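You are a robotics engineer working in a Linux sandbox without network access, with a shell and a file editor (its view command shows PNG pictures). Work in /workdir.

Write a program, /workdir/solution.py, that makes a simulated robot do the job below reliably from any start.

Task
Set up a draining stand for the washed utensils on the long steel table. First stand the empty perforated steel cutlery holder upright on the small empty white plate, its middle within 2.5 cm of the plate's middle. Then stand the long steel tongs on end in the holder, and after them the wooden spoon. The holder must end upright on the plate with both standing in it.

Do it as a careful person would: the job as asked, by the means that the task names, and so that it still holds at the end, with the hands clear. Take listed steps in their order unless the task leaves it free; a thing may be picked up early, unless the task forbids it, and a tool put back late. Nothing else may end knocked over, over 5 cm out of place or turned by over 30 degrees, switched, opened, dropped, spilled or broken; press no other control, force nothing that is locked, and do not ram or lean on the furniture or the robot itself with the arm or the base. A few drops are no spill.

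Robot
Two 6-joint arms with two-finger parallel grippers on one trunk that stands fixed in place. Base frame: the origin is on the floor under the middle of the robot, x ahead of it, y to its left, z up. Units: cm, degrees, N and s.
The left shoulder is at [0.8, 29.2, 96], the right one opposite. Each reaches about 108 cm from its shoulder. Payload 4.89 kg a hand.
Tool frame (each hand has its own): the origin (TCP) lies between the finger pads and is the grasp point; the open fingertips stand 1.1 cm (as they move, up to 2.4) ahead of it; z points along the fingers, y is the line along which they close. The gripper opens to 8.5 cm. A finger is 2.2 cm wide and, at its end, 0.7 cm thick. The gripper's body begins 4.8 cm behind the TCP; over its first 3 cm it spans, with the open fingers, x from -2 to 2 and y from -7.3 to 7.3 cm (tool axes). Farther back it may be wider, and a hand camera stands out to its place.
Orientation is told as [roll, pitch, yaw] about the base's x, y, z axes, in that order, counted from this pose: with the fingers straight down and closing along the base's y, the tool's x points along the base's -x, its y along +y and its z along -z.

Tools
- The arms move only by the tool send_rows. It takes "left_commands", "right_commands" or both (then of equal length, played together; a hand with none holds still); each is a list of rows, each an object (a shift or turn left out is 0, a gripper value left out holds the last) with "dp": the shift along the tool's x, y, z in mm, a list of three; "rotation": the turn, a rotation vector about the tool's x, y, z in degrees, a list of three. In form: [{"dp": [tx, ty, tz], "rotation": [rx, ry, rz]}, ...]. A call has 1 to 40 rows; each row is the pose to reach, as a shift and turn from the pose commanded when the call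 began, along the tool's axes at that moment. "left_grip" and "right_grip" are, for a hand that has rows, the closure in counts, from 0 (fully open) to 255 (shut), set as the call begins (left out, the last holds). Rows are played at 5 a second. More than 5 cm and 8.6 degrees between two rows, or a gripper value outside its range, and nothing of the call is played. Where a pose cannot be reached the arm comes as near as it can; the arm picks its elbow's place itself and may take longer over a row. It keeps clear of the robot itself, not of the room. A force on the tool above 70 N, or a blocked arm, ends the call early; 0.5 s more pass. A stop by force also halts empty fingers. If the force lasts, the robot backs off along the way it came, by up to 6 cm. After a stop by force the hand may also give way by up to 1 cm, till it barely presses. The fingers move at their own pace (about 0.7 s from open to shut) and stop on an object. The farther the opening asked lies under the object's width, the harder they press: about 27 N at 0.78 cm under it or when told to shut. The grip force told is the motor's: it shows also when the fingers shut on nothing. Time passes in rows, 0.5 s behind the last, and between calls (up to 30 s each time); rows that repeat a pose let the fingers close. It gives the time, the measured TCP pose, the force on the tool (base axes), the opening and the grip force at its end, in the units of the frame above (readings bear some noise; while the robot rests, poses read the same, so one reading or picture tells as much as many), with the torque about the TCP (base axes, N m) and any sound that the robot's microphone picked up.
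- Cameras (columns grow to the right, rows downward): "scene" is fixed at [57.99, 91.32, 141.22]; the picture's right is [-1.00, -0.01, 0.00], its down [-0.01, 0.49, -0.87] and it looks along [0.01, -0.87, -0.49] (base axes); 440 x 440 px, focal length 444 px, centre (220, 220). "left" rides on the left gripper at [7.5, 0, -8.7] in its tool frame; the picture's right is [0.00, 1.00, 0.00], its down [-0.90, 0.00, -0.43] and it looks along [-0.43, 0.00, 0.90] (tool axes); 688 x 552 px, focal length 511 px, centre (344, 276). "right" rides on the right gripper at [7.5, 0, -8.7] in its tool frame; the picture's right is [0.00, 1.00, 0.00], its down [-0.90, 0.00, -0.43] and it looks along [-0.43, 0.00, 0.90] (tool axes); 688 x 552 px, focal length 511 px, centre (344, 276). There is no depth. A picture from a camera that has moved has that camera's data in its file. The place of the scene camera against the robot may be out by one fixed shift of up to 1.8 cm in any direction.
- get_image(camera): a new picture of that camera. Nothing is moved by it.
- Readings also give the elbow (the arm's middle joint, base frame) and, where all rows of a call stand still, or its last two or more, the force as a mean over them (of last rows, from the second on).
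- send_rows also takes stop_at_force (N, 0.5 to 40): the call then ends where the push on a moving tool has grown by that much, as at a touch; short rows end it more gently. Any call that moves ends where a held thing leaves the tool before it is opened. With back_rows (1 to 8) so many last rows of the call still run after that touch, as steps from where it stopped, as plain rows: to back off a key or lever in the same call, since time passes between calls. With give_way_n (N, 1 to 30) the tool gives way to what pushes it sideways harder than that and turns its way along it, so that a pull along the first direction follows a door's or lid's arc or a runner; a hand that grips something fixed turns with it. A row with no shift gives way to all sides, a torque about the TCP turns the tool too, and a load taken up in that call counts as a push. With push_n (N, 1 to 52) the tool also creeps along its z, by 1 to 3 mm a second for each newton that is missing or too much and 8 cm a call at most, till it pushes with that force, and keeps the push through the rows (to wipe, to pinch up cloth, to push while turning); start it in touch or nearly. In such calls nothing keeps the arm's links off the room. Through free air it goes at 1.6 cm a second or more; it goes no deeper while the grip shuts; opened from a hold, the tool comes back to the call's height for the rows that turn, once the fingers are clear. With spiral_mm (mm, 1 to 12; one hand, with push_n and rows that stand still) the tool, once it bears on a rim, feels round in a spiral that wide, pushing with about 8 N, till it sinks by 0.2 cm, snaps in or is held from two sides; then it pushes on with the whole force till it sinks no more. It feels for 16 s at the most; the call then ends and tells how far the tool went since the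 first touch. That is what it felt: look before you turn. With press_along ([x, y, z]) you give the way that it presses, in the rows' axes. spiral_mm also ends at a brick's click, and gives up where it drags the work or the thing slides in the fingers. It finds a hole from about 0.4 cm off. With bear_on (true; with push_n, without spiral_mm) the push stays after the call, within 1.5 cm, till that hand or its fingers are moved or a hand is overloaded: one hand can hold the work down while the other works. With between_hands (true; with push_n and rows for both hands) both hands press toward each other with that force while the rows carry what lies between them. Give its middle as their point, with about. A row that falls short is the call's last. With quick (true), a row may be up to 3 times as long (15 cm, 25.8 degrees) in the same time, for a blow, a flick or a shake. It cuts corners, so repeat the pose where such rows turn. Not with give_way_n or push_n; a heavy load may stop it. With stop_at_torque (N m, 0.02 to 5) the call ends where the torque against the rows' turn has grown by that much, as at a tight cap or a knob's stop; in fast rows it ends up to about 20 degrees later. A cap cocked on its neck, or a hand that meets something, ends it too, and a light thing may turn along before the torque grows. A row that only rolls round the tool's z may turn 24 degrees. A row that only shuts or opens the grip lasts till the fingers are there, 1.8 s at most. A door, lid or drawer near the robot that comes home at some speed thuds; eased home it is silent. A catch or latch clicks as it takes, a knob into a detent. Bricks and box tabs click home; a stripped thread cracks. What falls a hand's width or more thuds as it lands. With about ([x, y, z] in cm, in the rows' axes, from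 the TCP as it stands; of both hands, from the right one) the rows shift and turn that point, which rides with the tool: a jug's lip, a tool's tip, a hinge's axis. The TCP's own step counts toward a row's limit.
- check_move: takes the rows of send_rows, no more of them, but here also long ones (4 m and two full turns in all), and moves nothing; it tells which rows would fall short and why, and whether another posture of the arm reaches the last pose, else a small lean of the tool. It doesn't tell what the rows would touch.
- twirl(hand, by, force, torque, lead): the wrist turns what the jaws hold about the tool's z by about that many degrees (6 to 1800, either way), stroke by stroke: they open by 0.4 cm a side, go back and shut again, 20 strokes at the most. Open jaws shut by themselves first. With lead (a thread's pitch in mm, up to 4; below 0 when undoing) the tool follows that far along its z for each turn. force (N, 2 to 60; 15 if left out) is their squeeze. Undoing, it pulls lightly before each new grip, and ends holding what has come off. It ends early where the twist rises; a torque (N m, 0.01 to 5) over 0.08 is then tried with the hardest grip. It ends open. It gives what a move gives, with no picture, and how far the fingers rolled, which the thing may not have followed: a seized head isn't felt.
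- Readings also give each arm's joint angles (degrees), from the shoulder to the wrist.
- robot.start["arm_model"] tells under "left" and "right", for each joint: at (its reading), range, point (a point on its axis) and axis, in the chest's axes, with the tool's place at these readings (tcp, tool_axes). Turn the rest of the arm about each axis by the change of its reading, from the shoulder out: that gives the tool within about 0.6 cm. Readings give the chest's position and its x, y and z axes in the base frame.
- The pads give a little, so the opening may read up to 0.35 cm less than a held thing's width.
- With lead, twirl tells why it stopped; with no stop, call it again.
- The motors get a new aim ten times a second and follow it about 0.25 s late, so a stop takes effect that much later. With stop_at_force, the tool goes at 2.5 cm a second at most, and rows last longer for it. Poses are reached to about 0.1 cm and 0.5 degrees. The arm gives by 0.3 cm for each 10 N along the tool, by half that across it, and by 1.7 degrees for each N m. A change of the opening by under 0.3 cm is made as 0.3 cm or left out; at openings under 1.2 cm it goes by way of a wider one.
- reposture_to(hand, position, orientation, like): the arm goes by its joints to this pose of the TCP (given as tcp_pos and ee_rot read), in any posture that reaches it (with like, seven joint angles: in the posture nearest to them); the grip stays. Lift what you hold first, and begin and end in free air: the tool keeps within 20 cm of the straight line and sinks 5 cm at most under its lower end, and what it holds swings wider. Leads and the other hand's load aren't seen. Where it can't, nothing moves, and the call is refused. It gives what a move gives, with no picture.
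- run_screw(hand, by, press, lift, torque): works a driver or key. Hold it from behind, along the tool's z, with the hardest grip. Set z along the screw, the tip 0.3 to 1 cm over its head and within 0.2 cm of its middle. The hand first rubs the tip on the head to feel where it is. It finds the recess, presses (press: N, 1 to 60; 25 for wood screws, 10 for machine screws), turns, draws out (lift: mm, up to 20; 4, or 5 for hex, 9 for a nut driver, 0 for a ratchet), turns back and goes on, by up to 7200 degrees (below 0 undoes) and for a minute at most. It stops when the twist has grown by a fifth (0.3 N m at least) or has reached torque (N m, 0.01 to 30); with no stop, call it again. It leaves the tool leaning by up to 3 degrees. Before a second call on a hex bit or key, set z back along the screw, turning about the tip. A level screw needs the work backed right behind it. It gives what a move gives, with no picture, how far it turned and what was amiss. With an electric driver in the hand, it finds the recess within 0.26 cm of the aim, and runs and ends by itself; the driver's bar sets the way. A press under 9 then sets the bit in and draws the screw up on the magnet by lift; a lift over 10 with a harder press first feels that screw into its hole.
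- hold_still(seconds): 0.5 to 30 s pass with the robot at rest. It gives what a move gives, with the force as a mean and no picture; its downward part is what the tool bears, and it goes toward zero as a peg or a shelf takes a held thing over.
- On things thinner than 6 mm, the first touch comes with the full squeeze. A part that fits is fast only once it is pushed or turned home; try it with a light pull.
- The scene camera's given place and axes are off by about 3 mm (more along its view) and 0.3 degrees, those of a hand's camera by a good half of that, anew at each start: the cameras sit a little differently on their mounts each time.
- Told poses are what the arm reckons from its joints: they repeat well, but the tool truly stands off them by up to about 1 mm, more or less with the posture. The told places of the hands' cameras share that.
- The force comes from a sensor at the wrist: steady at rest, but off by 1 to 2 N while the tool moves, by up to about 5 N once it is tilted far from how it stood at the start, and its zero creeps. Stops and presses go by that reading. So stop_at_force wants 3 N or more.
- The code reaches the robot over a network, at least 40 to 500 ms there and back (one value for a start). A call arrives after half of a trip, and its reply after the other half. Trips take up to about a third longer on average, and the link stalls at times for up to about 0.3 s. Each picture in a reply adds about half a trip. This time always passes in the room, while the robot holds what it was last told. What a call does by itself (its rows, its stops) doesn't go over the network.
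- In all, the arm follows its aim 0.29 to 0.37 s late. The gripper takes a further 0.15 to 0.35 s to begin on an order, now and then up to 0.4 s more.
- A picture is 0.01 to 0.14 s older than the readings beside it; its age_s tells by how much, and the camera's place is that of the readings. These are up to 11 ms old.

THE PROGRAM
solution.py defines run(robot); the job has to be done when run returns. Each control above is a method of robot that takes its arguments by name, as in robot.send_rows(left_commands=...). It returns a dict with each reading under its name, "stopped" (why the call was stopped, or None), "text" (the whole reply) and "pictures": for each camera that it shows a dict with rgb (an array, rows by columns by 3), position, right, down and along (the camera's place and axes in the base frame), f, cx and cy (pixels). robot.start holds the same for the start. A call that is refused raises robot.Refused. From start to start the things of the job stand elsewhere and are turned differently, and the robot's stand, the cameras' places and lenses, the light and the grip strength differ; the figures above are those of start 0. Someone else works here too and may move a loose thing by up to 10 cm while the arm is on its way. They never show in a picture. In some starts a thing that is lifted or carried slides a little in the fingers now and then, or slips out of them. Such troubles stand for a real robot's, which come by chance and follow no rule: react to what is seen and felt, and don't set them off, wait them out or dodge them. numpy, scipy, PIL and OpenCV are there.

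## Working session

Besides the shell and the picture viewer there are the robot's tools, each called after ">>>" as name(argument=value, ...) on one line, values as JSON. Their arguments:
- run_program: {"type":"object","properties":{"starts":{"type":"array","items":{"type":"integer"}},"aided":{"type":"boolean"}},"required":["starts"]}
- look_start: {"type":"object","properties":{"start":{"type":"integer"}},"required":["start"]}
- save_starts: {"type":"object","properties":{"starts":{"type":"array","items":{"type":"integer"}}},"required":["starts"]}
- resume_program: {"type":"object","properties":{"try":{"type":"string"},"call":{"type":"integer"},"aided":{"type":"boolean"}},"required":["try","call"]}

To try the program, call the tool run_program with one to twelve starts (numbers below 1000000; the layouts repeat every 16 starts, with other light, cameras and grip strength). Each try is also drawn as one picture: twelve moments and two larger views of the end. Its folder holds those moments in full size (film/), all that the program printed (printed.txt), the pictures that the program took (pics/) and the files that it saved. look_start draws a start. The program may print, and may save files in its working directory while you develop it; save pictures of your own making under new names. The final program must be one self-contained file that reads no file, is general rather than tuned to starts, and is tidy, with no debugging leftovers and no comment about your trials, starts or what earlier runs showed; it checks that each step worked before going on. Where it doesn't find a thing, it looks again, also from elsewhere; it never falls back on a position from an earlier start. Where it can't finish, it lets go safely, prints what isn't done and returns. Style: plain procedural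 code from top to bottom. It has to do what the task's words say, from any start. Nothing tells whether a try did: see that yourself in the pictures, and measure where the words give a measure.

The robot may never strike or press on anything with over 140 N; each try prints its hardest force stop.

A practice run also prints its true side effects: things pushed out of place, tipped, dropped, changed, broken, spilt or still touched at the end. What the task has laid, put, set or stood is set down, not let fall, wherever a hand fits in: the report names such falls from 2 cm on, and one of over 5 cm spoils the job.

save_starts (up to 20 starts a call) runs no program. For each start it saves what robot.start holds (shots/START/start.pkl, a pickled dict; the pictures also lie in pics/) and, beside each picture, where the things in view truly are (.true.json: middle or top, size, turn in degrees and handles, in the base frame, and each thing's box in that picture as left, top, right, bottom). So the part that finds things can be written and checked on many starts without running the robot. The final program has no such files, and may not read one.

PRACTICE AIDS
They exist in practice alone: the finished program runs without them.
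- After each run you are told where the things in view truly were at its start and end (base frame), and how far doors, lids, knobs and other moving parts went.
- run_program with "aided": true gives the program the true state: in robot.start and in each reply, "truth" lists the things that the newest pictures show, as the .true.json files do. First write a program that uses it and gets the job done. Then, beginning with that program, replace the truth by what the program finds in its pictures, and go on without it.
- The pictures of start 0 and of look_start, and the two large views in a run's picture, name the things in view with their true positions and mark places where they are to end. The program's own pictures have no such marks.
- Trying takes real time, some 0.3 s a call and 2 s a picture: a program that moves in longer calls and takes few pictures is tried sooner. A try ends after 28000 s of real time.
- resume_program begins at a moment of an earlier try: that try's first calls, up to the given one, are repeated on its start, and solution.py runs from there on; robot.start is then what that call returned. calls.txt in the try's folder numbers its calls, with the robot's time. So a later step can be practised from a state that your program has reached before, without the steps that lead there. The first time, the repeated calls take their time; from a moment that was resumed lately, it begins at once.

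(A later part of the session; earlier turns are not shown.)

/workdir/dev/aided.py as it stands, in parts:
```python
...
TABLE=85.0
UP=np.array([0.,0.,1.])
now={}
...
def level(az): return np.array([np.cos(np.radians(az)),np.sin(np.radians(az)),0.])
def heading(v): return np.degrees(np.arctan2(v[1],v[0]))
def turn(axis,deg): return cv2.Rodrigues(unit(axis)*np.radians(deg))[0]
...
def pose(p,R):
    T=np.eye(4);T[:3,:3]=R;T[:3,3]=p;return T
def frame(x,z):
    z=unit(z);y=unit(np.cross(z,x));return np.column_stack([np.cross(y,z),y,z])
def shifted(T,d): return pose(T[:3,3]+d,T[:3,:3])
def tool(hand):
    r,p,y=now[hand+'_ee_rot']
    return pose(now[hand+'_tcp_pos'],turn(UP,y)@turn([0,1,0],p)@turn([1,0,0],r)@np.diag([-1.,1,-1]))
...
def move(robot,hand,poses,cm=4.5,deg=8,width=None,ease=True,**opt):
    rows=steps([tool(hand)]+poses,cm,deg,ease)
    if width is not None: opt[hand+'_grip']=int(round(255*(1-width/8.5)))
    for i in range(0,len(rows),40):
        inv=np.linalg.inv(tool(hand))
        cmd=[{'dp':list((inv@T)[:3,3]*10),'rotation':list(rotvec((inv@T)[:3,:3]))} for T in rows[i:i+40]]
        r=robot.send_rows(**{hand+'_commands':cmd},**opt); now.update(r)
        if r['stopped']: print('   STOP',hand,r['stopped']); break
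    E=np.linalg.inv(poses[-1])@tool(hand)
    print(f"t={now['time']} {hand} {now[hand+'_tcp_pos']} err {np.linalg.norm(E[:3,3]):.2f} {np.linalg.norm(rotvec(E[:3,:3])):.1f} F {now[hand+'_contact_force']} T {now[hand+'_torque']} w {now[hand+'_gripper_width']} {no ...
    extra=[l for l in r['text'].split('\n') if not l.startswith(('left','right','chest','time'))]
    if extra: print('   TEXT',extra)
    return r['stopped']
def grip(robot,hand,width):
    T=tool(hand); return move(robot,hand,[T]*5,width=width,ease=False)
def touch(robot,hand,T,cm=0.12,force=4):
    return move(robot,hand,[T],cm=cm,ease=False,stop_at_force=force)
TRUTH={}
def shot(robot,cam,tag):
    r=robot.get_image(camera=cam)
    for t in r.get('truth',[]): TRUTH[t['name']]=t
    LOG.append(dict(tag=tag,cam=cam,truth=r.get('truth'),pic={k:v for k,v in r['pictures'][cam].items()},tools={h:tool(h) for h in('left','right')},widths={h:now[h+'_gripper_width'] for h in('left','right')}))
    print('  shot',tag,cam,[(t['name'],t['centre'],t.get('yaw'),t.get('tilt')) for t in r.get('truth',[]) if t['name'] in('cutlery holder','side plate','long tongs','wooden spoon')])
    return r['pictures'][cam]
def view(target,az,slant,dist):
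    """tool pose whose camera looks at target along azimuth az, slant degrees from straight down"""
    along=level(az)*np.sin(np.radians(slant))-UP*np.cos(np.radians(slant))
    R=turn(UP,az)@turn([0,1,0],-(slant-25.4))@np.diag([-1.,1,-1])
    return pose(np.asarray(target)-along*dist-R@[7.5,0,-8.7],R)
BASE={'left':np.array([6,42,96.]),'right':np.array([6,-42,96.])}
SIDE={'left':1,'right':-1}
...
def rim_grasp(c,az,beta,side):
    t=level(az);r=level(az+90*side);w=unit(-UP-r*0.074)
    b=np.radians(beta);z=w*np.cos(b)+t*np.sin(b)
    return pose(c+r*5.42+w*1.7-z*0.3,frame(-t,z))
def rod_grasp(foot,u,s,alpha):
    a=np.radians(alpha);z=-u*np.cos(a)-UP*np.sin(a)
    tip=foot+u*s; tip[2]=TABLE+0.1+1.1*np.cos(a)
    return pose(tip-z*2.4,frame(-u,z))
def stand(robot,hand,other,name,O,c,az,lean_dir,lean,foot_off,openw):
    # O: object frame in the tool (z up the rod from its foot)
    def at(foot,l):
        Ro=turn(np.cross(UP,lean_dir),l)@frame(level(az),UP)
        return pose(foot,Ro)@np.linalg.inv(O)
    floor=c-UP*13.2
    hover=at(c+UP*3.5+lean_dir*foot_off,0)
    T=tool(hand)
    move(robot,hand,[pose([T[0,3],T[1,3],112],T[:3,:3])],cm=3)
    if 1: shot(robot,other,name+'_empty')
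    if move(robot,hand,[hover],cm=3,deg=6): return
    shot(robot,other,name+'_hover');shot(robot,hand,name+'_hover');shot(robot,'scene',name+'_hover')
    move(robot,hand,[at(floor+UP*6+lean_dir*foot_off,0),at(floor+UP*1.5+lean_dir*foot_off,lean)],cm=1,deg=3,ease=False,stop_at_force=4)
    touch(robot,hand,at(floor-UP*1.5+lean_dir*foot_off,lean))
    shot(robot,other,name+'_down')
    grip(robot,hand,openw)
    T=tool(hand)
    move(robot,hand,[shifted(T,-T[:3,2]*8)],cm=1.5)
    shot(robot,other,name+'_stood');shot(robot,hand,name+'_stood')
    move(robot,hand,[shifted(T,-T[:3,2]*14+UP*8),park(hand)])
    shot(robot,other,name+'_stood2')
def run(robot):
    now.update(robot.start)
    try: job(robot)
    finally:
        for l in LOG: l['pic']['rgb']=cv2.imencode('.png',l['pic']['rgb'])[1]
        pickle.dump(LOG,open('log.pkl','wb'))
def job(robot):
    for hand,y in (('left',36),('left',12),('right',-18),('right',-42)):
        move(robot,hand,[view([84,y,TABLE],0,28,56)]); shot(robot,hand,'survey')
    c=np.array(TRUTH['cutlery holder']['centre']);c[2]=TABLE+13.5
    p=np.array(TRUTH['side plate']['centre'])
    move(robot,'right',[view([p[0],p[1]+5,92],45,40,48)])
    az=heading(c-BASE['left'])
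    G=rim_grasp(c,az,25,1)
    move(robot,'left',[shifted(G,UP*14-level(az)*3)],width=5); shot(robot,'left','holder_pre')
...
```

View /workdir/dev/t.png

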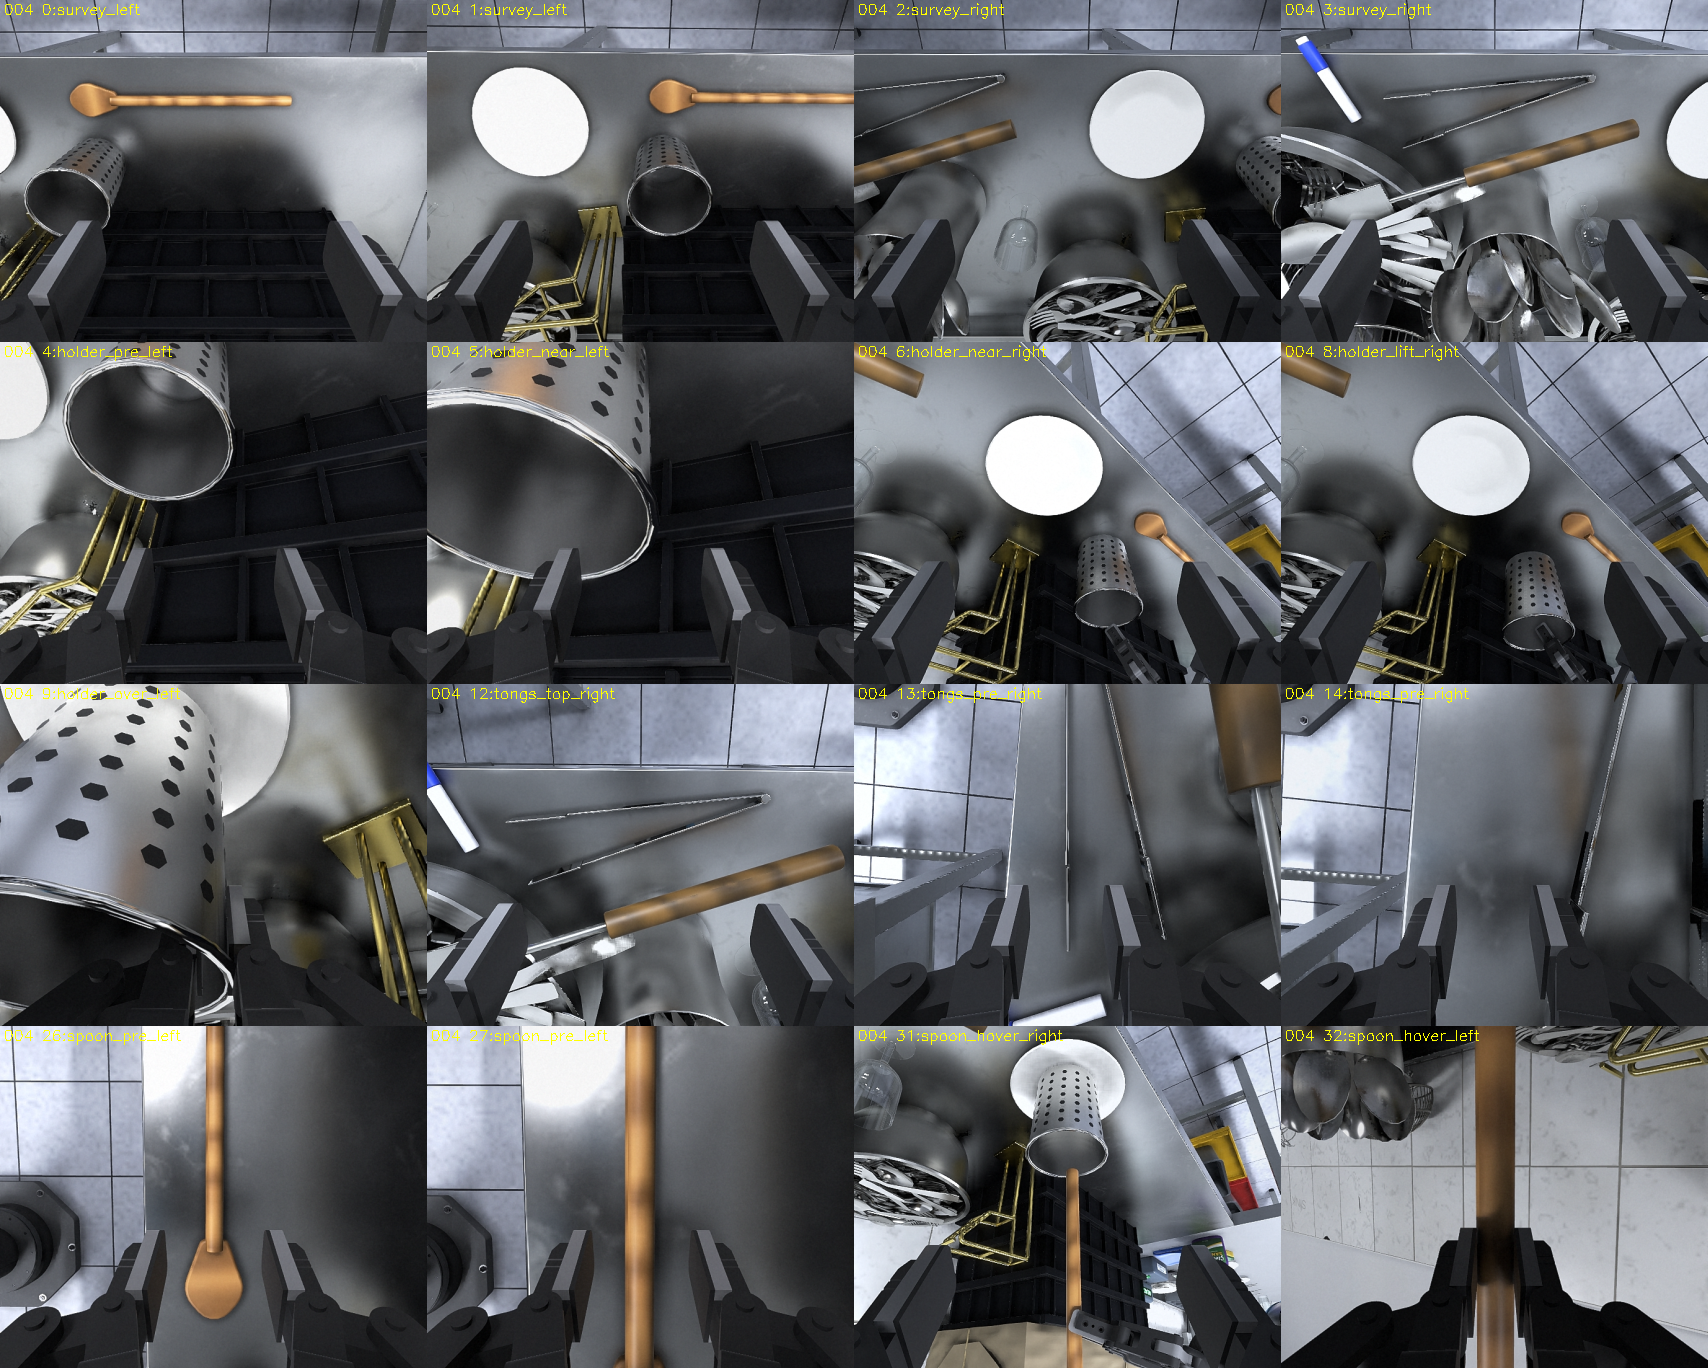

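```bash
cd /workdir; python3 - <<'E'
s=open('dev/aided.py').read()
a=s.index('def rod_grasp'); b=s.index('def stand(')
s=s[:a]+'''def rod_grasp(foot,u,s,alpha,roll=0,w=3):
    a=np.radians(alpha);z=-u*np.cos(a)-UP*np.sin(a)
    R=frame(-u,z)
    side=np.cross(UP,u); 
    R=turn(u,roll*(1 if np.cross(u,UP)[0]<0 else -1))@R
    tip=foot+u*s; tip[2]=TABLE+1.1*abs(R[2,0])+(w/2+0.7)*abs(R[2,1])
    tip=tip+(R[:,2]*[1,1,0]-u*(R[:,2]@u))*(TABLE+1.1-tip[2])
    return pose(tip-R[:,2]*2.4,R)
def clearance(T,pts,w):
    B=np.array([[-1.1,1.1,w/2+1.2,-1.4,2.4],[-2,2,w/2+3.6,-4.8,-1.4],[-2,2,min(7.3,5.8+.35*w),-9.6,-4.8],[-5.6,4,4,-18,-8],[3.5,9.9,1.8,-12,-7.8],[-6,6,6,-30,-18]])
    q=(pts-T[:3,3])@T[:3,:3]; q=q[:,None]
    d=np.stack([np.maximum(B[:,0]-q[...,0],q[...,0]-B[:,1]),abs(q[...,1])-B[:,2],np.maximum(B[:,3]-q[...,2],q[...,2]-B[:,4])],-1)
    return np.linalg.norm(np.maximum(d,0),axis=-1).min()
'''+s[b:]
a=s.index('def stand(');b=s.index('def run(')
s=s[:a]+'''def stand(robot,hand,other,name,O,c,az,lean_dir,lean,foot_off,openw):
    def at(foot,l):
        Ro=turn(np.cross(UP,lean_dir),l)@frame(level(az),UP)
        return pose(foot,Ro)@np.linalg.inv(O)
    floor=c-UP*13.2
    hover=at(c+UP*3.5+foot_off,0)
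    T=tool(hand)
    if move(robot,hand,[pose([T[0,3],T[1,3],112],T[:3,:3])],cm=3): return lost(robot,hand,other,name)
    shot(robot,other,name+'_empty')
    if move(robot,hand,[hover],cm=3,deg=6): return lost(robot,hand,other,name)
    shot(robot,other,name+'_hover');shot(robot,hand,name+'_hover')
    move(robot,hand,[at(floor+UP*6+foot_off,0),at(floor+UP*1.5+foot_off,lean)],cm=1,deg=3,ease=False,stop_at_force=4)
    touch(robot,hand,at(floor-UP*1.5+foot_off,lean))
    shot(robot,other,name+'_down')
    grip(robot,hand,openw)
    T=tool(hand)
    move(robot,hand,[shifted(T,-T[:3,2]*8)],cm=1.5)
    shot(robot,other,name+'_stood')
    move(robot,hand,[shifted(T,-T[:3,2]*14+UP*8),view([c[0],c[1],102],-55*SIDE[hand],55,46)],width=8.5)
    shot(robot,other,name+'_stood2');shot(robot,hand,name+'_stood2')
def lost(robot,hand,other,name):
    shot(robot,hand,name+'_lost');shot(robot,other,name+'_lost');shot(robot,'scene',name+'_lost')
    raise SystemExit
'''+s[b:]
s=s.replace("    try: job(robot)\n","    try: job(robot)\n    except SystemExit: print('GAVE UP')\n")
a=s.index('def job(')
s=s[:a]+'''def cen(n): return np.array(TRUTH[n]['centre'])
def job(robot):
    for hand,y in (('left',38),('left',12),('right',-18),('right',-44)):
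        move(robot,hand,[view([82,y,TABLE],0,24,56)]); shot(robot,hand,'survey')
    off=cen('long tongs')-[69.4,-42.7,86.3]
    obs=np.linspace([71.7,-24.3,96.9],[80.5,-57,101],30)+off
    p=cen('side plate')
    move(robot,'right',[view([p[0],p[1]+7,92],45,40,48)])
    while 1:
        c=cen('cutlery holder');c[2]=TABLE+13.5
        az=heading(c-BASE['left'])
        G=rim_grasp(c,az,25,1)
        move(robot,'left',[shifted(G,UP*14-level(az)*3)],width=5); shot(robot,'left','holder_pre')
        if np.linalg.norm((cen('cutlery holder')-c)[:2])>0.5: print('MOVED holder'); continue
        move(robot,'left',[shifted(G,UP*5)]); shot(robot,'left','holder_near')
        if np.linalg.norm((cen('cutlery holder')-c)[:2])>0.5: print('MOVED holder'); continue
        move(robot,'left',[G],cm=0.5,ease=False,stop_at_force=5);shot(robot,'right','holder_at')
        if np.linalg.norm((cen('cutlery holder')-c)[:2])>0.5: print('MOVED holder late'); move(robot,'left',[shifted(G,UP*6)]); continue
        break
    grip(robot,'left',0)
    if move(robot,'left',[shifted(G,UP*4)],cm=1): lost(robot,'left','right','holder')
    shot(robot,'right','holder_lift')
    for k in range(2):
        p=cen('side plate');p[2]=TABLE+13.5
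        P=rim_grasp(p,heading(p-BASE['left']),25,1)
        if move(robot,'left',[shifted(P,UP*4)],cm=2,deg=4): lost(robot,'left','right','holder')
        shot(robot,'left','holder_over'); shot(robot,'right','holder_over')
        if np.linalg.norm((cen('side plate')-p)[:2])<0.5: break
        print('MOVED plate')
    move(robot,'left',[shifted(P,UP*2.5)],cm=1)
    touch(robot,'left',shifted(P,-UP*1))
    grip(robot,'left',4)
    T=tool('left')
    move(robot,'left',[shifted(T,UP*7)],cm=1.5)
    shot(robot,'right','holder_set')
    c=cen('cutlery holder');c[2]=TRUTH['cutlery holder']['foot_top_z'][1]
    move(robot,'left',[view([c[0],c[1],106],-70,62,42)],width=8.5)
    for attempt in range(5):
        m=cen('long tongs')
        for x,y,sl in ((8,0,30),(8,-14,12),(6,6,2)) if attempt==0 else ((6,0,24),):
            move(robot,'right',[view([m[0]+x,m[1]+y,TABLE],0,sl,50)],width=8.5);shot(robot,'right','tongs_top')
        t=TRUTH['long tongs']; m=np.array(t['centre']); ax=level(t['yaw'])
        hinge=m-ax*15.15+level(t['yaw']+90)*1.75; hinge[2]=TABLE+0.95
        u=level(t['yaw']-7.0); foot=hinge+level(t['yaw']-90)*0.4
        for roll in (8,15,25,35,45):
            w=3 if roll<20 else 0
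            G=rod_grasp(foot+(0 if w else np.cross(UP,u)*2.5),u,18 if w else 16,70 if w else 85,roll,w)
            cl=min(clearance(shifted(G,-G[:3,2]*k),obs,w) for k in range(0,16,2))-1.4
            print('roll',roll,'clear',cl)
            if cl>0.8: break
        moved=False
        for k in (16,4,0):
            if k: move(robot,'right',[shifted(G,-G[:3,2]*k)],width=w or 0.6)
            else:
                touch(robot,'right',shifted(G,-G[:3,2]*1),cm=0.4)
                touch(robot,'right',shifted(G,-UP*0.8),cm=0.08)
                print('table touch',tool('right')[2,3]-G[2,3])
                move(robot,'right',[shifted(tool('right'),UP*0.3)])
            shot(robot,'right','tongs_pre')
            if np.linalg.norm(cen('long tongs')-m)>1: print('MOVED tongs',k); moved=True; break
        if not moved and w: break
        if not moved:
            G=shifted(tool('right'),-np.cross(UP,u)*7); touch(robot,'right',G,cm=0.5,force=8); shot(robot,'right','tongs_pulled')
            G=shifted(G,np.cross(UP,u)*0.7); move(robot,'right',[G])
        move(robot,'right',[shifted(G,-G[:3,2]*20)])
    grip(robot,'right',0)
    G=tool('right'); ub=level(t['yaw'])
    O=np.linalg.inv(G)@pose(hinge-ub*0.5,frame(G[:3,2],ub))
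    shot(robot,'right','tongs_grip')
    if move(robot,'right',[shifted(G,UP*3)],cm=1): lost(robot,'right','left','tongs')
    shot(robot,'right','tongs_lift')
    if move(robot,'right',[shifted(G,UP*8+[-2,0,0])],cm=2): lost(robot,'right','left','tongs')
    az=heading(c-BASE['right'])
    stand(robot,'right','left','tongs',O,c,az,level(az),14,level(az)*0.0,2.5)
    lean_dir=-level(az)
    move(robot,'right',[view([c[0],c[1],106],55,62,42)],width=8.5)
    for attempt in range(4):
        t=TRUTH['wooden spoon']
        move(robot,'left',[view([t['centre'][0]+6,t['centre'][1],TABLE],0,18,46)],width=8.5);shot(robot,'left','spoon_top')
        t=TRUTH['wooden spoon']; m=np.array(t['centre']); u=level(t['yaw'])
        foot=m-u*17.2
        G=rod_grasp(foot,u,18.5,70,0,4)
        moved=False
        for k in (16,4,0):
            if k: move(robot,'left',[shifted(G,-G[:3,2]*k)],width=4)
            else:
                touch(robot,'left',shifted(G,-G[:3,2]*1),cm=0.4)
                touch(robot,'left',shifted(G,-UP*0.8),cm=0.08)
                print('table touch',tool('left')[2,3]-G[2,3])
                move(robot,'left',[shifted(tool('left'),UP*0.25)])
            shot(robot,'left','spoon_pre')
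            if np.linalg.norm(cen('wooden spoon')-m)>1: print('MOVED spoon',k); moved=True; break
        if not moved: break
        move(robot,'left',[shifted(G,-G[:3,2]*20)])
    grip(robot,'left',0)
    G=tool('left')
    O=np.linalg.inv(G)@pose(foot,frame(-UP,u))
    if move(robot,'left',[shifted(G,UP*3)],cm=1): lost(robot,'left','right','spoon')
    shot(robot,'left','spoon_lift')
    stand(robot,'left','right','spoon',O,c,heading(c-BASE['left']),lean_dir,8,lean_dir*2.3,4.0)
'''
s=s.replace("""[(t['name'],t['centre'],t.get('yaw'),t.get('tilt')) for t in r.get('truth',[]) if t['name'] in('cutlery holder','side plate','long tongs','wooden spoon')])""","""[(t['name'].split()[1],t['centre'],t.get('yaw'),t.get('tilt')) for t in r.get('truth',[]) if t['name'].split()[1] in tag or t['name']=='cutlery holder' and 'stood2' in tag])""").replace("    if extra: print('   TEXT',extra)","    if extra and not r['stopped']: print('   TEXT',extra)")
s=s.replace("""    print(f"t={now['time']}""","""    if 1: print(f"t={now['time']}""")
s+='''    print('\\n'*40)
'''
open('dev/aided2.py','w').write(s)
E
cp dev/aided2.py solution.py
```

```text
(no output)
```

>>> run_program(starts=[0,1,2,3,5,6], aided=true)

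```text
start 0: the program crashed; ended at 23 s after 15 calls; force stops 0; side effects: none; picture: runs/005_start0/film.png
truly, at the start (base frame, cm): cutlery holder middle [82.0, 16.2, 91.8], turned 72.0 degrees; side plate middle [75.6, -5.1, 85.9], turned 14.0 degrees; long tongs middle [69.4, -42.7, 86.3], turned -77.0 degrees; wooden spoon middle [71.0, 30.8, 85.8], turned -90.0 degrees
truly, at the end (base frame, cm): cutlery holder middle [81.8, 10.8, 91.8], turned 72.0 degrees; side plate middle [75.6, -5.1, 85.9], turned 14.0 degrees; long tongs middle [69.4, -42.7, 86.3], turned -77.0 degrees; wooden spoon middle [71.0, 30.8, 85.8], turned -90.0 degrees; brass stand middle [96.2, 0.5, 97.0], turned -82.0 degrees; shallow crate middle [106.0, 35.4, 114.7], turned 90.0 degrees; brown paper parcel middle [106.0, 30.5, 124.1], turned -88.0 degrees; shallow crate middle [106.0, 35.1, 106.2], turned -90.0 degrees; shallow crate middle [106.0, 34.8, 97.7], turned 91.0 degrees; table spoon middle [102.0, -10.5, 100.0], turned -110.0 degrees; shallow crate middle [106.0, 34.5, 89.2], turned -90.0 degrees; serving spoon middle [85.0, -37.3, 99.3], turned 136.0 degrees; teaspoon middle [104.7, -12.8, 100.5], turned 86.0 degrees; table spoon middle [106.8, -12.8, 99.5], turned 122.0 degrees; table fork middle [106.4, -11.3, 100.4], turned 73.0 degrees; table fork middle [102.0, -11.6, 98.6], turned -96.0 degrees
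t=3.4 left [66.49, 38.08, 127.26] err 0.08 0.3 F [0.0, -0.5, 0.1] T [0.06, 0.0, 0.03] w 8.52 0.1 q [-9.1, 18.6, 0.0, 48.3, 65.8, 90.0, -9.2]
  shot survey left []
t=6.4 left [66.56, 11.92, 127.22] err 0.11 0.1 F [0.0, -0.1, -0.1] T [0.03, 0.04, 0.0] w 8.52 0.0 q [14.8, 33.1, 0.0, 26.1, 57.7, 89.6, 14.7]
  shot survey left []
t=9.4 right [66.52, -18.0, 127.22] err 0.06 0.3 F [-0.3, 0.0, 0.4] T [-0.01, -0.04, 0.0] w 8.52 0.0 q [9.7, 26.9, 0.0, 36.3, 62.0, 89.9, 9.7]
  shot survey right []
t=12.4 right [66.44, -44.02, 127.26] err 0.07 0.3 F [0.4, 0.9, -0.1] T [-0.15, 0.06, 0.01] w 8.52 0.0 q [-14.6, 18.8, 0.0, 47.9, 65.1, 90.2, -14.6]
  shot survey right []
t=15.8 right [60.56, -13.18, 122.19] err 0.12 0.3 F [0.3, -0.1, 0.2] T [0.02, 0.04, -0.01] w 8.52 0.1 q [12.1, 7.8, 0.0, 74.3, 94.1, 82.1, -31.9]
t=18.5 left [80.65, 22.42, 111.16] err 0.22 0.4 F [0.5, 0.0, 0.1] T [0.01, 0.06, -0.02] w 5.04 0.1 q [1.3, 24.7, 0.0, 73.3, 120.9, 79.3, -14.0]
  shot holder_pre left [('holder', [82.0, 16.2, 91.8], 72.0, 0)]
t=20.6 left [83.63, 21.22, 102.06] err 0.07 0.2 F [0.6, 0.1, 0.1] T [0.0, 0.07, -0.02] w 5.04 0.0 q [2.2, 32.0, 0.0, 75.8, 130.8, 79.5, -13.7]
  shot holder_near left [('holder', [81.8, 10.8, 91.8], 72.0, 0)]
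MOVED holder
t=22.7 left [80.9, 16.97, 111.0] err 0.10 0.2 F [0.7, -0.5, -0.8] T [0.03, 0.08, 0.02] w 5.04 0.1 q [5.3, 27.3, 0.0, 69.7, 120.1, 79.0, -14.0]
Traceback (most recent call last):
  File "solution.py", line 104, in run
    try: job(robot)
         ~~~^^^^^^^
  File "solution.py", line 121, in job
    move(robot,'left',[shifted(G,UP*14-level(az)*3)],width=5); shot(robot,'left','holder_pre')
                                                               ~~~~^^^^^^^^^^^^^^^^^^^^^^^^^^^
  File "solution.py", line 52, in shot
    print('  shot',tag,cam,[(t['name'].split()[1],t['centre'],t.get('yaw'),t.get('tilt')) for t in r.get('truth',[]) if t['name'].split()[1] in tag or t['name']=='cutlery holder' and 'stood2' in tag])
                                                                                                                        ~~~~~~~~~~~~~~~~~^^^
IndexError: list index out of range

start 1: the program crashed; ended at 22 s after 15 calls; force stops 0; side effects: none; picture: runs/005_start1/film.png
truly, at the start (base frame, cm): cutlery holder middle [87.5, 19.7, 91.8], turned 87.0 degrees; side plate middle [81.6, -0.3, 85.9], turned 75.0 degrees; long tongs middle [74.4, -42.7, 86.3], turned -77.0 degrees; wooden spoon middle [76.0, 30.8, 85.8], turned -90.0 degrees
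truly, at the end (base frame, cm): cutlery holder middle [84.6, 14.2, 91.8], turned 88.0 degrees; side plate middle [81.6, -0.3, 85.9], turned 75.0 degrees; long tongs middle [74.4, -42.7, 86.3], turned -77.0 degrees; wooden spoon middle [76.0, 30.8, 85.8], turned -90.0 degrees; brass stand middle [101.2, 0.5, 97.0], turned -82.0 degrees; shallow crate middle [111.0, 35.4, 114.7], turned 90.0 degrees; shallow crate middle [111.0, 35.1, 106.2], turned -90.0 degrees; brown paper parcel middle [111.0, 30.5, 124.1], turned -88.0 degrees; shallow crate middle [111.0, 34.8, 97.7], turned 91.0 degrees; shallow crate middle [111.0, 34.5, 89.2], turned -90.0 degrees; serving spoon middle [93.7, -34.9, 100.4], turned 99.0 degrees; serving spoon middle [90.0, -37.2, 99.3], turned 136.0 degrees; table spoon middle [107.0, -10.5, 100.0], turned -110.0 degrees; serving spoon middle [88.4, -40.7, 100.0], turned 119.0 degrees; teaspoon middle [109.7, -12.8, 100.5], turned 86.0 degrees; table spoon middle [111.8, -12.8, 99.5], turned 122.0 degrees
t=3.0 left [66.49, 38.05, 127.28] err 0.05 0.2 F [-0.4, 0.0, -0.3] T [0.0, -0.05, 0.01] w 8.52 0.1 q [-9.0, 18.9, 0.0, 47.7, 65.1, 90.1, -9.1]
  shot survey left []
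t=5.8 left [66.51, 11.93, 127.23] err 0.08 0.1 F [0.3, 0.2, -0.1] T [-0.02, 0.05, 0.0] w 8.52 0.1 q [14.8, 32.9, 0.0, 26.4, 57.8, 89.6, 14.8]
  shot survey left []
t=9.1 right [66.54, -17.92, 127.23] err 0.10 0.2 F [-0.1, -0.1, -0.3] T [0.02, 0.01, 0.01] w 8.52 0.2 q [9.7, 27.0, 0.0, 36.1, 61.9, 89.8, 9.7]
  shot survey right []
t=11.9 right [66.5, -44.07, 127.28] err 0.07 0.4 F [0.1, 0.2, -0.5] T [-0.02, 0.04, 0.04] w 8.52 0.0 q [-14.5, 19.1, 0.0, 47.5, 64.8, 90.5, -14.6]
  shot survey right []
t=15.4 right [66.46, -8.39, 122.24] err 0.04 0.3 F [-0.8, -0.5, 1.1] T [0.04, -0.08, 0.02] w 8.52 0.0 q [15.4, 18.6, 0.0, 61.0, 92.5, 83.0, -28.7]
t=18.2 left [85.89, 25.73, 111.19] err 0.14 0.3 F [-0.2, 0.9, -0.2] T [-0.11, -0.07, -0.03] w 5.04 0.1 q [-1.1, 31.0, 0.0, 63.9, 118.3, 79.6, -13.2]
  shot holder_pre left [('holder', [87.5, 19.7, 91.8], 87.0, 0)]
t=20.1 left [88.78, 24.88, 102.04] err 0.04 0.3 F [0.1, 0.6, 0.2] T [-0.07, 0.01, -0.02] w 5.04 0.2 q [-0.4, 37.8, 0.0, 66.5, 127.8, 79.9, -12.5]
  shot holder_near left [('holder', [84.6, 14.2, 91.8], 88.0, 0)]
MOVED holder
t=21.9 left [83.41, 20.29, 111.1] err 0.05 0.1 F [0.5, 0.8, -0.4] T [-0.1, 0.03, -0.06] w 5.04 0.0 q [2.7, 29.3, 0.0, 66.5, 119.0, 79.1, -13.6]
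Traceback (most recent call last):
  File "solution.py", line 104, in run
    try: job(robot)
         ~~~^^^^^^^
  File "solution.py", line 121, in job
    move(robot,'left',[shifted(G,UP*14-level(az)*3)],width=5); shot(robot,'left','holder_pre')
                                                               ~~~~^^^^^^^^^^^^^^^^^^^^^^^^^^^
  File "solution.py", line 52, in shot
    print('  shot',tag,cam,[(t['name'].split()[1],t['centre'],t.get('yaw'),t.get('tilt')) for t in r.get('truth',[]) if t['name'].split()[1] in tag or t['name']=='cutlery holder' and 'stood2' in tag])
                                                                                                                        ~~~~~~~~~~~~~~~~~^^^
IndexError: list index out of range

start 2: the program crashed; ended at 32 s after 20 calls; force stops 0; side effects: bench holder is still touched; picture: runs/005_start2/film.png
truly, at the start (base frame, cm): cutlery holder middle [87.0, 11.0, 91.8], turned -90.0 degrees; side plate middle [80.5, -15.3, 85.9], turned -84.0 degrees; long tongs middle [74.4, -42.7, 86.3], turned -77.0 degrees; wooden spoon middle [81.6, 36.7, 85.8], turned -85.0 degrees
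truly, at the end (base frame, cm): cutlery holder middle [80.9, -15.2, 95.8], turned -105.0 degrees; side plate middle [80.5, -15.3, 85.9], turned -84.0 degrees; long tongs middle [74.4, -42.7, 86.3], turned -77.0 degrees; wooden spoon middle [81.6, 36.7, 85.8], turned -85.0 degrees; stemmed glass middle [96.5, -25.5, 91.8], turned -90.0 degrees; table spoon middle [107.0, -10.6, 100.0], turned -110.0 degrees; brass stand middle [101.2, 0.5, 97.0], turned -82.0 degrees; table fork middle [107.0, -11.6, 98.6], turned -96.0 degrees; teaspoon middle [106.5, -14.1, 97.1], turned -86.0 degrees; table fork middle [106.0, -15.3, 100.4], turned -68.0 degrees; serving spoon middle [93.7, -34.9, 100.4], turned 99.0 degrees; teaspoon middle [107.8, -16.2, 99.0], turned -63.0 degrees; teaspoon middle [109.7, -12.8, 100.5], turned 86.0 degrees; table spoon middle [107.7, -14.8, 95.9], turned -65.0 degrees; serving spoon middle [90.0, -37.3, 99.3], turned 136.0 degrees; table spoon middle [111.8, -12.8, 99.5], turned 122.0 degrees
truly, parts that move: tongs arm turns from 0 (shut) to 14 (open) degrees: -0 at the start, -0 to -0 on the way, -0 at the end
1, -17.97, 127.29] err 0.03 0.2 F [-0.2, 0.6, 0.8] T [-0.08, -0.02, 0.0] w 8.52 0.1 q [9.6, 26.9, 0.0, 36.1, 61.7, 89.5, 9.6]
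  shot survey right []
t=11.0 right [66.52, -44.07, 127.35] err 0.10 0.2 F [0.1, 0.8, 0.4] T [-0.13, 0.01, -0.01] w 8.52 0.1 q [-14.6, 18.9, 0.0, 47.6, 65.0, 90.4, -14.6]
  shot survey right []
t=13.9 right [65.35, -23.38, 122.19] err 0.08 0.2 F [0.5, -0.6, 1.0] T [0.05, 0.09, 0.02] w 8.52 0.1 q [1.1, 9.0, 0.0, 72.5, 92.2, 80.2, -43.0]
t=16.6 left [85.99, 17.11, 111.09] err 0.03 0.3 F [-0.6, -0.6, 0.3] T [0.12, -0.06, 0.1] w 5.04 0.1 q [5.1, 34.6, 0.0, 58.2, 116.0, 79.8, -13.1]
  shot holder_pre left [('holder', [87.0, 11.0, 91.8], -90.0, 0)]
t=18.5 left [88.74, 16.03, 102.08] err 0.05 0.4 F [-0.9, -0.1, 0.1] T [0.04, -0.1, 0.09] w 5.04 0.2 q [5.8, 41.1, 0.0, 60.7, 125.1, 80.3, -11.9]
  shot holder_near left [('holder', [87.0, 11.0, 91.8], -90.0, 0)]
t=21.9 left [88.75, 15.98, 97.08] err 0.04 0.5 F [-0.9, 0.3, 0.6] T [-0.02, -0.11, 0.06] w 5.04 0.0 q [5.5, 43.0, 0.0, 65.0, 131.3, 79.3, -12.3]
  shot holder_at right [('holder', [87.0, 11.0, 91.8], -90.0, 0)]
t=24.6 left [88.76, 16.0, 97.08] err 0.02 0.3 F [-1.1, 0.3, 0.1] T [0.19, -0.22, 0.09] w 0.88 39.9 q [5.6, 43.0, 0.0, 65.0, 131.3, 79.6, -12.4]
t=26.6 left [88.8, 16.0, 101.03] err 0.05 0.4 F [-0.3, -0.3, -1.8] T [0.14, -0.09, 0.04] w 0.88 40.2 q [5.6, 41.5, 0.0, 61.6, 126.4, 79.5, -12.4]
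  shot holder_lift right [('holder', [87.2, 11.2, 95.9], -89.0, 2)]
t=32.0 left [83.76, -11.0, 101.0] err 0.14 0.4 F [-0.5, -0.3, -1.9] T [0.14, -0.12, 0.07] w 0.88 39.5 q [23.7, 54.6, 0.0, 37.8, 115.8, 80.6, -10.6]
Traceback (most recent call last):
  File "solution.py", line 104, in run
    try: job(robot)
         ~~~^^^^^^^
  File "solution.py", line 135, in job
    shot(robot,'left','holder_over'); shot(robot,'right','holder_over')
    ~~~~^^^^^^^^^^^^^^^^^^^^^^^^^^^^
  File "solution.py", line 52, in shot
    print('  shot',tag,cam,[(t['name'].split()[1],t['centre'],t.get('yaw'),t.get('tilt')) for t in r.get('truth',[]) if t['name'].split()[1] in tag or t['name']=='cutlery holder' and 'stood2' in tag])
                                                                                                                        ~~~~~~~~~~~~~~~~~^^^
IndexError: list index out of range

start 3: the program crashed; ended at 41 s after 26 calls; force stops 0; side effects: bench holder is still touched; picture: runs/005_start3/film.png
truly, at the start (base frame, cm): cutlery holder middle [76.6, 12.7, 91.8], turned 75.0 degrees; side plate middle [74.0, -10.0, 85.9], turned -90.0 degrees; long tongs middle [64.4, -42.7, 86.3], turned -77.0 degrees; wooden spoon middle [64.0, 21.8, 85.8], turned 95.0 degrees
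truly, at the end (base frame, cm): cutlery holder middle [74.1, -9.9, 95.8], turned 55.0 degrees; side plate middle [74.0, -10.0, 85.9], turned -90.0 degrees; long tongs middle [64.4, -42.7, 86.3], turned -77.0 degrees; wooden spoon middle [64.0, 21.8, 85.8], turned 95.0 degrees; brass stand middle [91.2, 0.5, 97.0], turned -82.0 degrees; table spoon middle [97.0, -10.5, 100.0], turned -110.0 degrees; table fork middle [97.0, -11.6, 98.6], turned -96.0 degrees; teaspoon middle [96.5, -14.1, 97.1], turned -86.0 degrees; table fork middle [96.1, -15.2, 100.4], turned -68.0 degrees; stemmed glass middle [86.5, -25.5, 91.8], turned -90.0 degrees; teaspoon middle [99.7, -12.8, 100.5], turned 86.0 degrees; table spoon middle [101.8, -12.8, 99.5], turned 122.0 degrees; teaspoon middle [97.9, -16.1, 99.0], turned -63.0 degrees; table spoon middle [101.8, -11.9, 97.5], turned 102.0 degrees; table fork middle [101.3, -12.9, 96.1], turned 114.0 degrees; table fork middle [102.3, -13.4, 98.1], turned 141.0 degrees
1.8], 75.0, 0)]
t=20.4 left [78.53, 17.63, 102.11] err 0.04 0.1 F [-0.4, 0.3, 0.9] T [-0.03, -0.01, 0.06] w 5.04 0.1 q [4.9, 26.9, 0.0, 83.6, 133.4, 79.0, -14.5]
  shot holder_near left [('holder', [76.1, 21.1, 91.8], 75.0, 0)]
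MOVED holder
t=22.5 left [74.7, 27.15, 111.03] err 0.11 0.4 F [0.4, -0.2, -0.6] T [-0.01, 0.0, 0.04] w 5.04 0.1 q [-3.0, 15.1, 0.0, 86.8, 124.6, 77.9, -16.5]
  shot holder_pre left [('holder', [76.0, 22.1, 91.8], 75.0, 0)]
MOVED holder
t=23.9 left [74.38, 28.12, 111.0] err 0.11 0.3 F [-0.3, 0.1, 0.5] T [-0.01, -0.03, 0.05] w 5.04 0.0 q [-3.8, 14.4, 0.0, 87.7, 124.8, 78.0, -16.4]
  shot holder_pre left [('holder', [76.0, 22.1, 91.8], 75.0, 0)]
t=25.9 left [77.32, 27.28, 102.14] err 0.07 0.5 F [-0.1, 0.5, 0.4] T [-0.07, 0.0, 0.04] w 5.04 0.0 q [-2.7, 22.2, 0.0, 90.4, 135.1, 79.0, -15.5]
  shot holder_near left [('holder', [76.0, 22.1, 91.8], 75.0, 0)]
t=29.4 left [77.38, 27.18, 97.06] err 0.08 0.2 F [-0.2, -0.4, -0.3] T [0.03, -0.05, 0.09] w 5.04 0.1 q [-2.8, 25.2, 0.0, 94.5, 142.6, 78.4, -15.4]
  shot holder_at right [('holder', [76.0, 22.1, 91.8], 75.0, 0)]
t=32.4 left [77.37, 27.15, 97.05] err 0.03 0.2 F [-0.5, 0.0, 0.1] T [0.06, -0.04, 0.07] w 0.88 22.7 q [-2.7, 25.2, 0.0, 94.5, 142.6, 78.5, -15.4]
t=34.6 left [77.34, 27.28, 101.05] err 0.04 0.6 F [-0.3, -0.2, -2.1] T [0.1, -0.11, 0.06] w 0.88 23.0 q [-2.9, 22.7, 0.0, 91.8, 137.4, 78.4, -15.0]
  shot holder_lift right [('holder', [76.2, 22.3, 95.9], 77.0, 1)]
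t=40.7 left [76.96, -5.71, 101.0] err 0.18 0.3 F [0.5, 0.1, -1.4] T [0.04, 0.02, 0.01] w 0.88 22.8 q [21.9, 39.7, 0.0, 64.8, 127.6, 79.6, -12.6]
Traceback (most recent call last):
  File "solution.py", line 104, in run
    try: job(robot)
         ~~~^^^^^^^
  File "solution.py", line 135, in job
    shot(robot,'left','holder_over'); shot(robot,'right','holder_over')
    ~~~~^^^^^^^^^^^^^^^^^^^^^^^^^^^^
  File "solution.py", line 52, in shot
    print('  shot',tag,cam,[(t['name'].split()[1],t['centre'],t.get('yaw'),t.get('tilt')) for t in r.get('truth',[]) if t['name'].split()[1] in tag or t['name']=='cutlery holder' and 'stood2' in tag])
                                                                                                                        ~~~~~~~~~~~~~~~~~^^^
IndexError: list index out of range

start 5: the program crashed; ended at 30 s after 20 calls; force stops 0; side effects: bench holder is still touched; picture: runs/005_start5/film.png
truly, at the start (base frame, cm): cutlery holder middle [71.5, 9.6, 91.8], turned 18.0 degrees; side plate middle [71.1, -18.1, 85.9], turned 79.0 degrees; long tongs middle [64.4, -47.7, 86.3], turned -77.0 degrees; wooden spoon middle [76.9, 43.8, 85.8], turned -85.0 degrees
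truly, at the end (base frame, cm): cutlery holder middle [71.5, -18.0, 95.9], turned 3.0 degrees; side plate middle [71.1, -18.1, 85.9], turned 79.0 degrees; long tongs middle [64.4, -47.7, 86.3], turned -77.0 degrees; wooden spoon middle [76.9, 43.8, 85.8], turned -85.0 degrees; brass stand middle [91.2, -4.5, 97.0], turned -82.0 degrees; table spoon middle [97.0, -15.5, 100.0], turned -110.0 degrees; stemmed glass middle [86.5, -30.5, 91.8], turned -90.0 degrees; table fork middle [97.0, -16.6, 98.6], turned -96.0 degrees; teaspoon middle [96.5, -19.1, 97.1], turned -86.0 degrees; table fork middle [96.0, -20.3, 100.4], turned -68.0 degrees; teaspoon middle [99.7, -17.8, 100.5], turned 86.0 degrees; teaspoon middle [97.8, -21.2, 99.0], turned -63.0 degrees; serving spoon middle [83.7, -39.9, 100.4], turned 99.0 degrees; table spoon middle [101.8, -17.8, 99.5], turned 122.0 degrees; table spoon middle [97.7, -19.8, 95.9], turned -65.0 degrees; table fork middle [101.3, -17.9, 96.1], turned 114.0 degrees
truly, parts that move: sanitiser spray trigger turns from 0 (shut) to 20 (open) degrees: -0 at the start, -0 to -0 on the way, -0 at the end

t=8.0 right [66.5, -17.92, 127.24] err 0.09 0.3 F [-0.6, -0.2, -0.2] T [0.02, -0.07, 0.01] w 8.52 0.1 q [9.8, 27.0, 0.0, 36.1, 61.9, 89.9, 9.6]
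  shot survey right []
t=10.7 right [66.46, -44.08, 127.26] err 0.09 0.3 F [0.2, 0.2, 0.0] T [0.0, 0.04, 0.03] w 8.52 0.0 q [-14.7, 18.7, 0.0, 48.0, 65.2, 90.2, -14.9]
  shot survey right []
t=13.3 right [56.02, -26.19, 122.24] err 0.07 0.3 F [0.2, -0.2, 0.6] T [0.03, 0.05, 0.01] w 8.52 0.0 q [-2.3, -4.6, 0.0, 86.4, 91.7, 79.5, -46.2]
t=15.4 left [71.04, 15.81, 111.09] err 0.06 0.5 F [0.3, -0.6, 0.5] T [0.09, 0.08, 0.02] w 5.04 0.0 q [6.9, 15.0, 0.0, 86.5, 123.9, 78.5, -15.9]
  shot holder_pre left [('holder', [71.5, 9.6, 91.8], 18.0, 0)]
t=16.9 left [73.76, 14.38, 102.1] err 0.05 0.2 F [0.6, -0.4, 0.4] T [0.06, 0.11, 0.01] w 5.04 0.0 q [7.8, 22.6, 0.0, 90.3, 135.8, 78.5, -15.4]
  shot holder_near left [('holder', [71.5, 9.6, 91.8], 18.0, 0)]
t=19.9 left [73.8, 14.32, 97.09] err 0.12 0.2 F [1.0, -0.2, 0.6] T [0.03, 0.18, -0.02] w 5.04 0.0 q [7.8, 25.6, 0.0, 93.9, 142.4, 78.5, -15.4]
  shot holder_at right [('holder', [71.5, 9.6, 91.8], 18.0, 0)]
t=22.5 left [73.79, 14.31, 97.1] err 0.02 0.1 F [0.4, -0.9, 1.0] T [0.1, 0.13, 0.0] w 0.84 26.3 q [7.8, 25.5, 0.0, 94.0, 142.5, 78.5, -15.4]
t=24.4 left [73.75, 14.47, 101.02] err 0.08 0.2 F [0.8, -0.4, -1.5] T [0.12, 0.08, -0.02] w 0.84 26.4 q [7.7, 23.1, 0.0, 91.2, 137.2, 78.6, -15.5]
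  shot holder_lift right [('holder', [71.8, 9.9, 95.7], 20.0, 1)]
t=29.5 left [74.75, -14.1, 101.16] err 0.16 0.4 F [0.2, -0.2, -1.2] T [0.1, 0.02, 0.0] w 0.84 25.7 q [27.7, 44.5, 0.0, 56.2, 124.1, 79.8, -11.7]
Traceback (most recent call last):
  File "solution.py", line 104, in run
    try: job(robot)
         ~~~^^^^^^^
  File "solution.py", line 135, in job
    shot(robot,'left','holder_over'); shot(robot,'right','holder_over')
    ~~~~^^^^^^^^^^^^^^^^^^^^^^^^^^^^
  File "solution.py", line 52, in shot
    print('  shot',tag,cam,[(t['name'].split()[1],t['centre'],t.get('yaw'),t.get('tilt')) for t in r.get('truth',[]) if t['name'].split()[1] in tag or t['name']=='cutlery holder' and 'stood2' in tag])
                                                                                                                        ~~~~~~~~~~~~~~~~~^^^
IndexError: list index out of range

start 6: the program crashed; ended at 17 s after 11 calls; force stops 0; side effects: none; picture: runs/005_start6/film.png
truly, at the start (base frame, cm): cutlery holder middle [77.0, 6.0, 91.8], turned -90.0 degrees; side plate middle [67.1, -19.9, 85.9], turned -89.0 degrees; long tongs middle [64.4, -47.7, 86.3], turned -77.0 degrees; wooden spoon middle [66.0, 25.8, 85.8], turned -90.0 degrees; serving spoon middle [80.0, -42.3, 99.3], turned 136.0 degrees; serving spoon middle [78.3, -45.7, 100.0], turned 119.0 degrees; griddle turner middle [72.2, -49.5, 99.4], turned -75.0 degrees; serving spoon middle [83.7, -39.9, 100.4], turned 99.0 degrees; serving spoon middle [84.9, -42.6, 98.3], turned 75.0 degrees
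truly, at the end (base frame, cm): cutlery holder middle [77.0, 6.0, 91.8], turned -90.0 degrees; side plate middle [67.1, -19.9, 85.9], turned -89.0 degrees; long tongs middle [64.4, -47.7, 86.3], turned -77.0 degrees; wooden spoon middle [66.0, 25.8, 85.8], turned -90.0 degrees; brass stand middle [91.2, -4.5, 97.0], turned -82.0 degrees; shallow crate middle [101.0, 30.4, 114.7], turned 90.0 degrees; brown paper parcel middle [101.0, 25.5, 124.1], turned -88.0 degrees; shallow crate middle [101.0, 30.1, 106.2], turned -90.0 degrees; shallow crate middle [101.0, 29.8, 97.7], turned 91.0 degrees; serving spoon middle [78.3, -45.7, 100.0], turned 119.0 degrees; serving spoon middle [80.0, -42.3, 99.3], turned 136.0 degrees; griddle turner middle [72.2, -49.5, 99.4], turned -75.0 degrees; serving spoon middle [83.7, -39.9, 100.4], turned 99.0 degrees; table spoon middle [97.0, -15.5, 100.0], turned -110.0 degrees; shallow crate middle [101.0, 29.5, 89.2], turned -90.0 degrees; teaspoon middle [99.7, -17.8, 100.5], turned 86.0 degrees
t=3.5 left [66.54, 38.02, 127.29] err 0.04 0.1 F [0.0, -0.2, 0.3] T [0.03, 0.0, -0.01] w 8.53 0.0 q [-8.9, 18.8, 0.0, 47.9, 65.4, 90.2, -9.0]
  shot survey left []
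t=6.3 left [66.52, 11.96, 127.22] err 0.07 0.1 F [-0.2, 0.2, 0.0] T [-0.04, -0.03, 0.01] w 8.53 0.0 q [14.8, 32.7, 0.0, 26.9, 58.3, 89.7, 14.8]
  shot survey left []
t=8.7 right [66.49, -17.94, 127.28] err 0.06 0.0 F [-0.4, 0.1, -0.2] T [0.0, -0.07, 0.01] w 8.53 0.1 q [9.7, 27.2, 0.0, 35.6, 61.4, 89.8, 9.7]
  shot survey right []
t=11.5 right [66.53, -44.09, 127.29] err 0.09 0.1 F [-0.1, 0.1, 0.3] T [-0.02, -0.02, 0.03] w 8.53 0.0 q [-14.6, 18.7, 0.0, 48.0, 65.4, 90.3, -14.6]
  shot survey right []
t=14.3 right [51.95, -28.0, 122.17] err 0.08 0.1 F [0.9, -0.5, 0.8] T [0.08, 0.13, 0.06] w 8.53 0.1 q [-5.2, -10.8, 0.0, 91.7, 90.4, 78.8, -49.3]
t=16.5 left [76.55, 12.18, 111.09] err 0.07 0.2 F [0.4, 0.5, -0.7] T [-0.11, 0.01, 0.05] w 5.05 0.1 q [9.3, 23.9, 0.0, 74.5, 121.2, 78.9, -14.4]
Traceback (most recent call last):
  File "solution.py", line 104, in run
    try: job(robot)
         ~~~^^^^^^^
  File "solution.py", line 121, in job
    move(robot,'left',[shifted(G,UP*14-level(az)*3)],width=5); shot(robot,'left','holder_pre')
                                                               ~~~~^^^^^^^^^^^^^^^^^^^^^^^^^^^
  File "solution.py", line 52, in shot
    print('  shot',tag,cam,[(t['name'].split()[1],t['centre'],t.get('yaw'),t.get('tilt')) for t in r.get('truth',[]) if t['name'].split()[1] in tag or t['name']=='cutlery holder' and 'stood2' in tag])
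                                                                                                                        ~~~~~~~~~~~~~~~~~^^^
IndexError: list index out of range
```

```bash
cd /workdir; sed -i "s/split()\[1\]/split()[-1]/g; s/t\['name'\].split()\[-1\] in tag or/(t['name'] in ('cutlery holder','long tongs','wooden spoon') and t['name'].split()[-1] in tag) or/" dev/aided2.py; python3 - <<'E'
s=open('/workdir/dev/aided2.py').read()
s=s.replace("now={}\n","now={}\n_F=open('out.txt','w')\nimport builtins\ndef print(*a): builtins.print(*a,file=_F,flush=True)\n",1)
open('/workdir/dev/aided2.py','w').write(s)
E
cp dev/aided2.py solution.py; python3 -m py_compile solution.py
```

```text
(no output)
```

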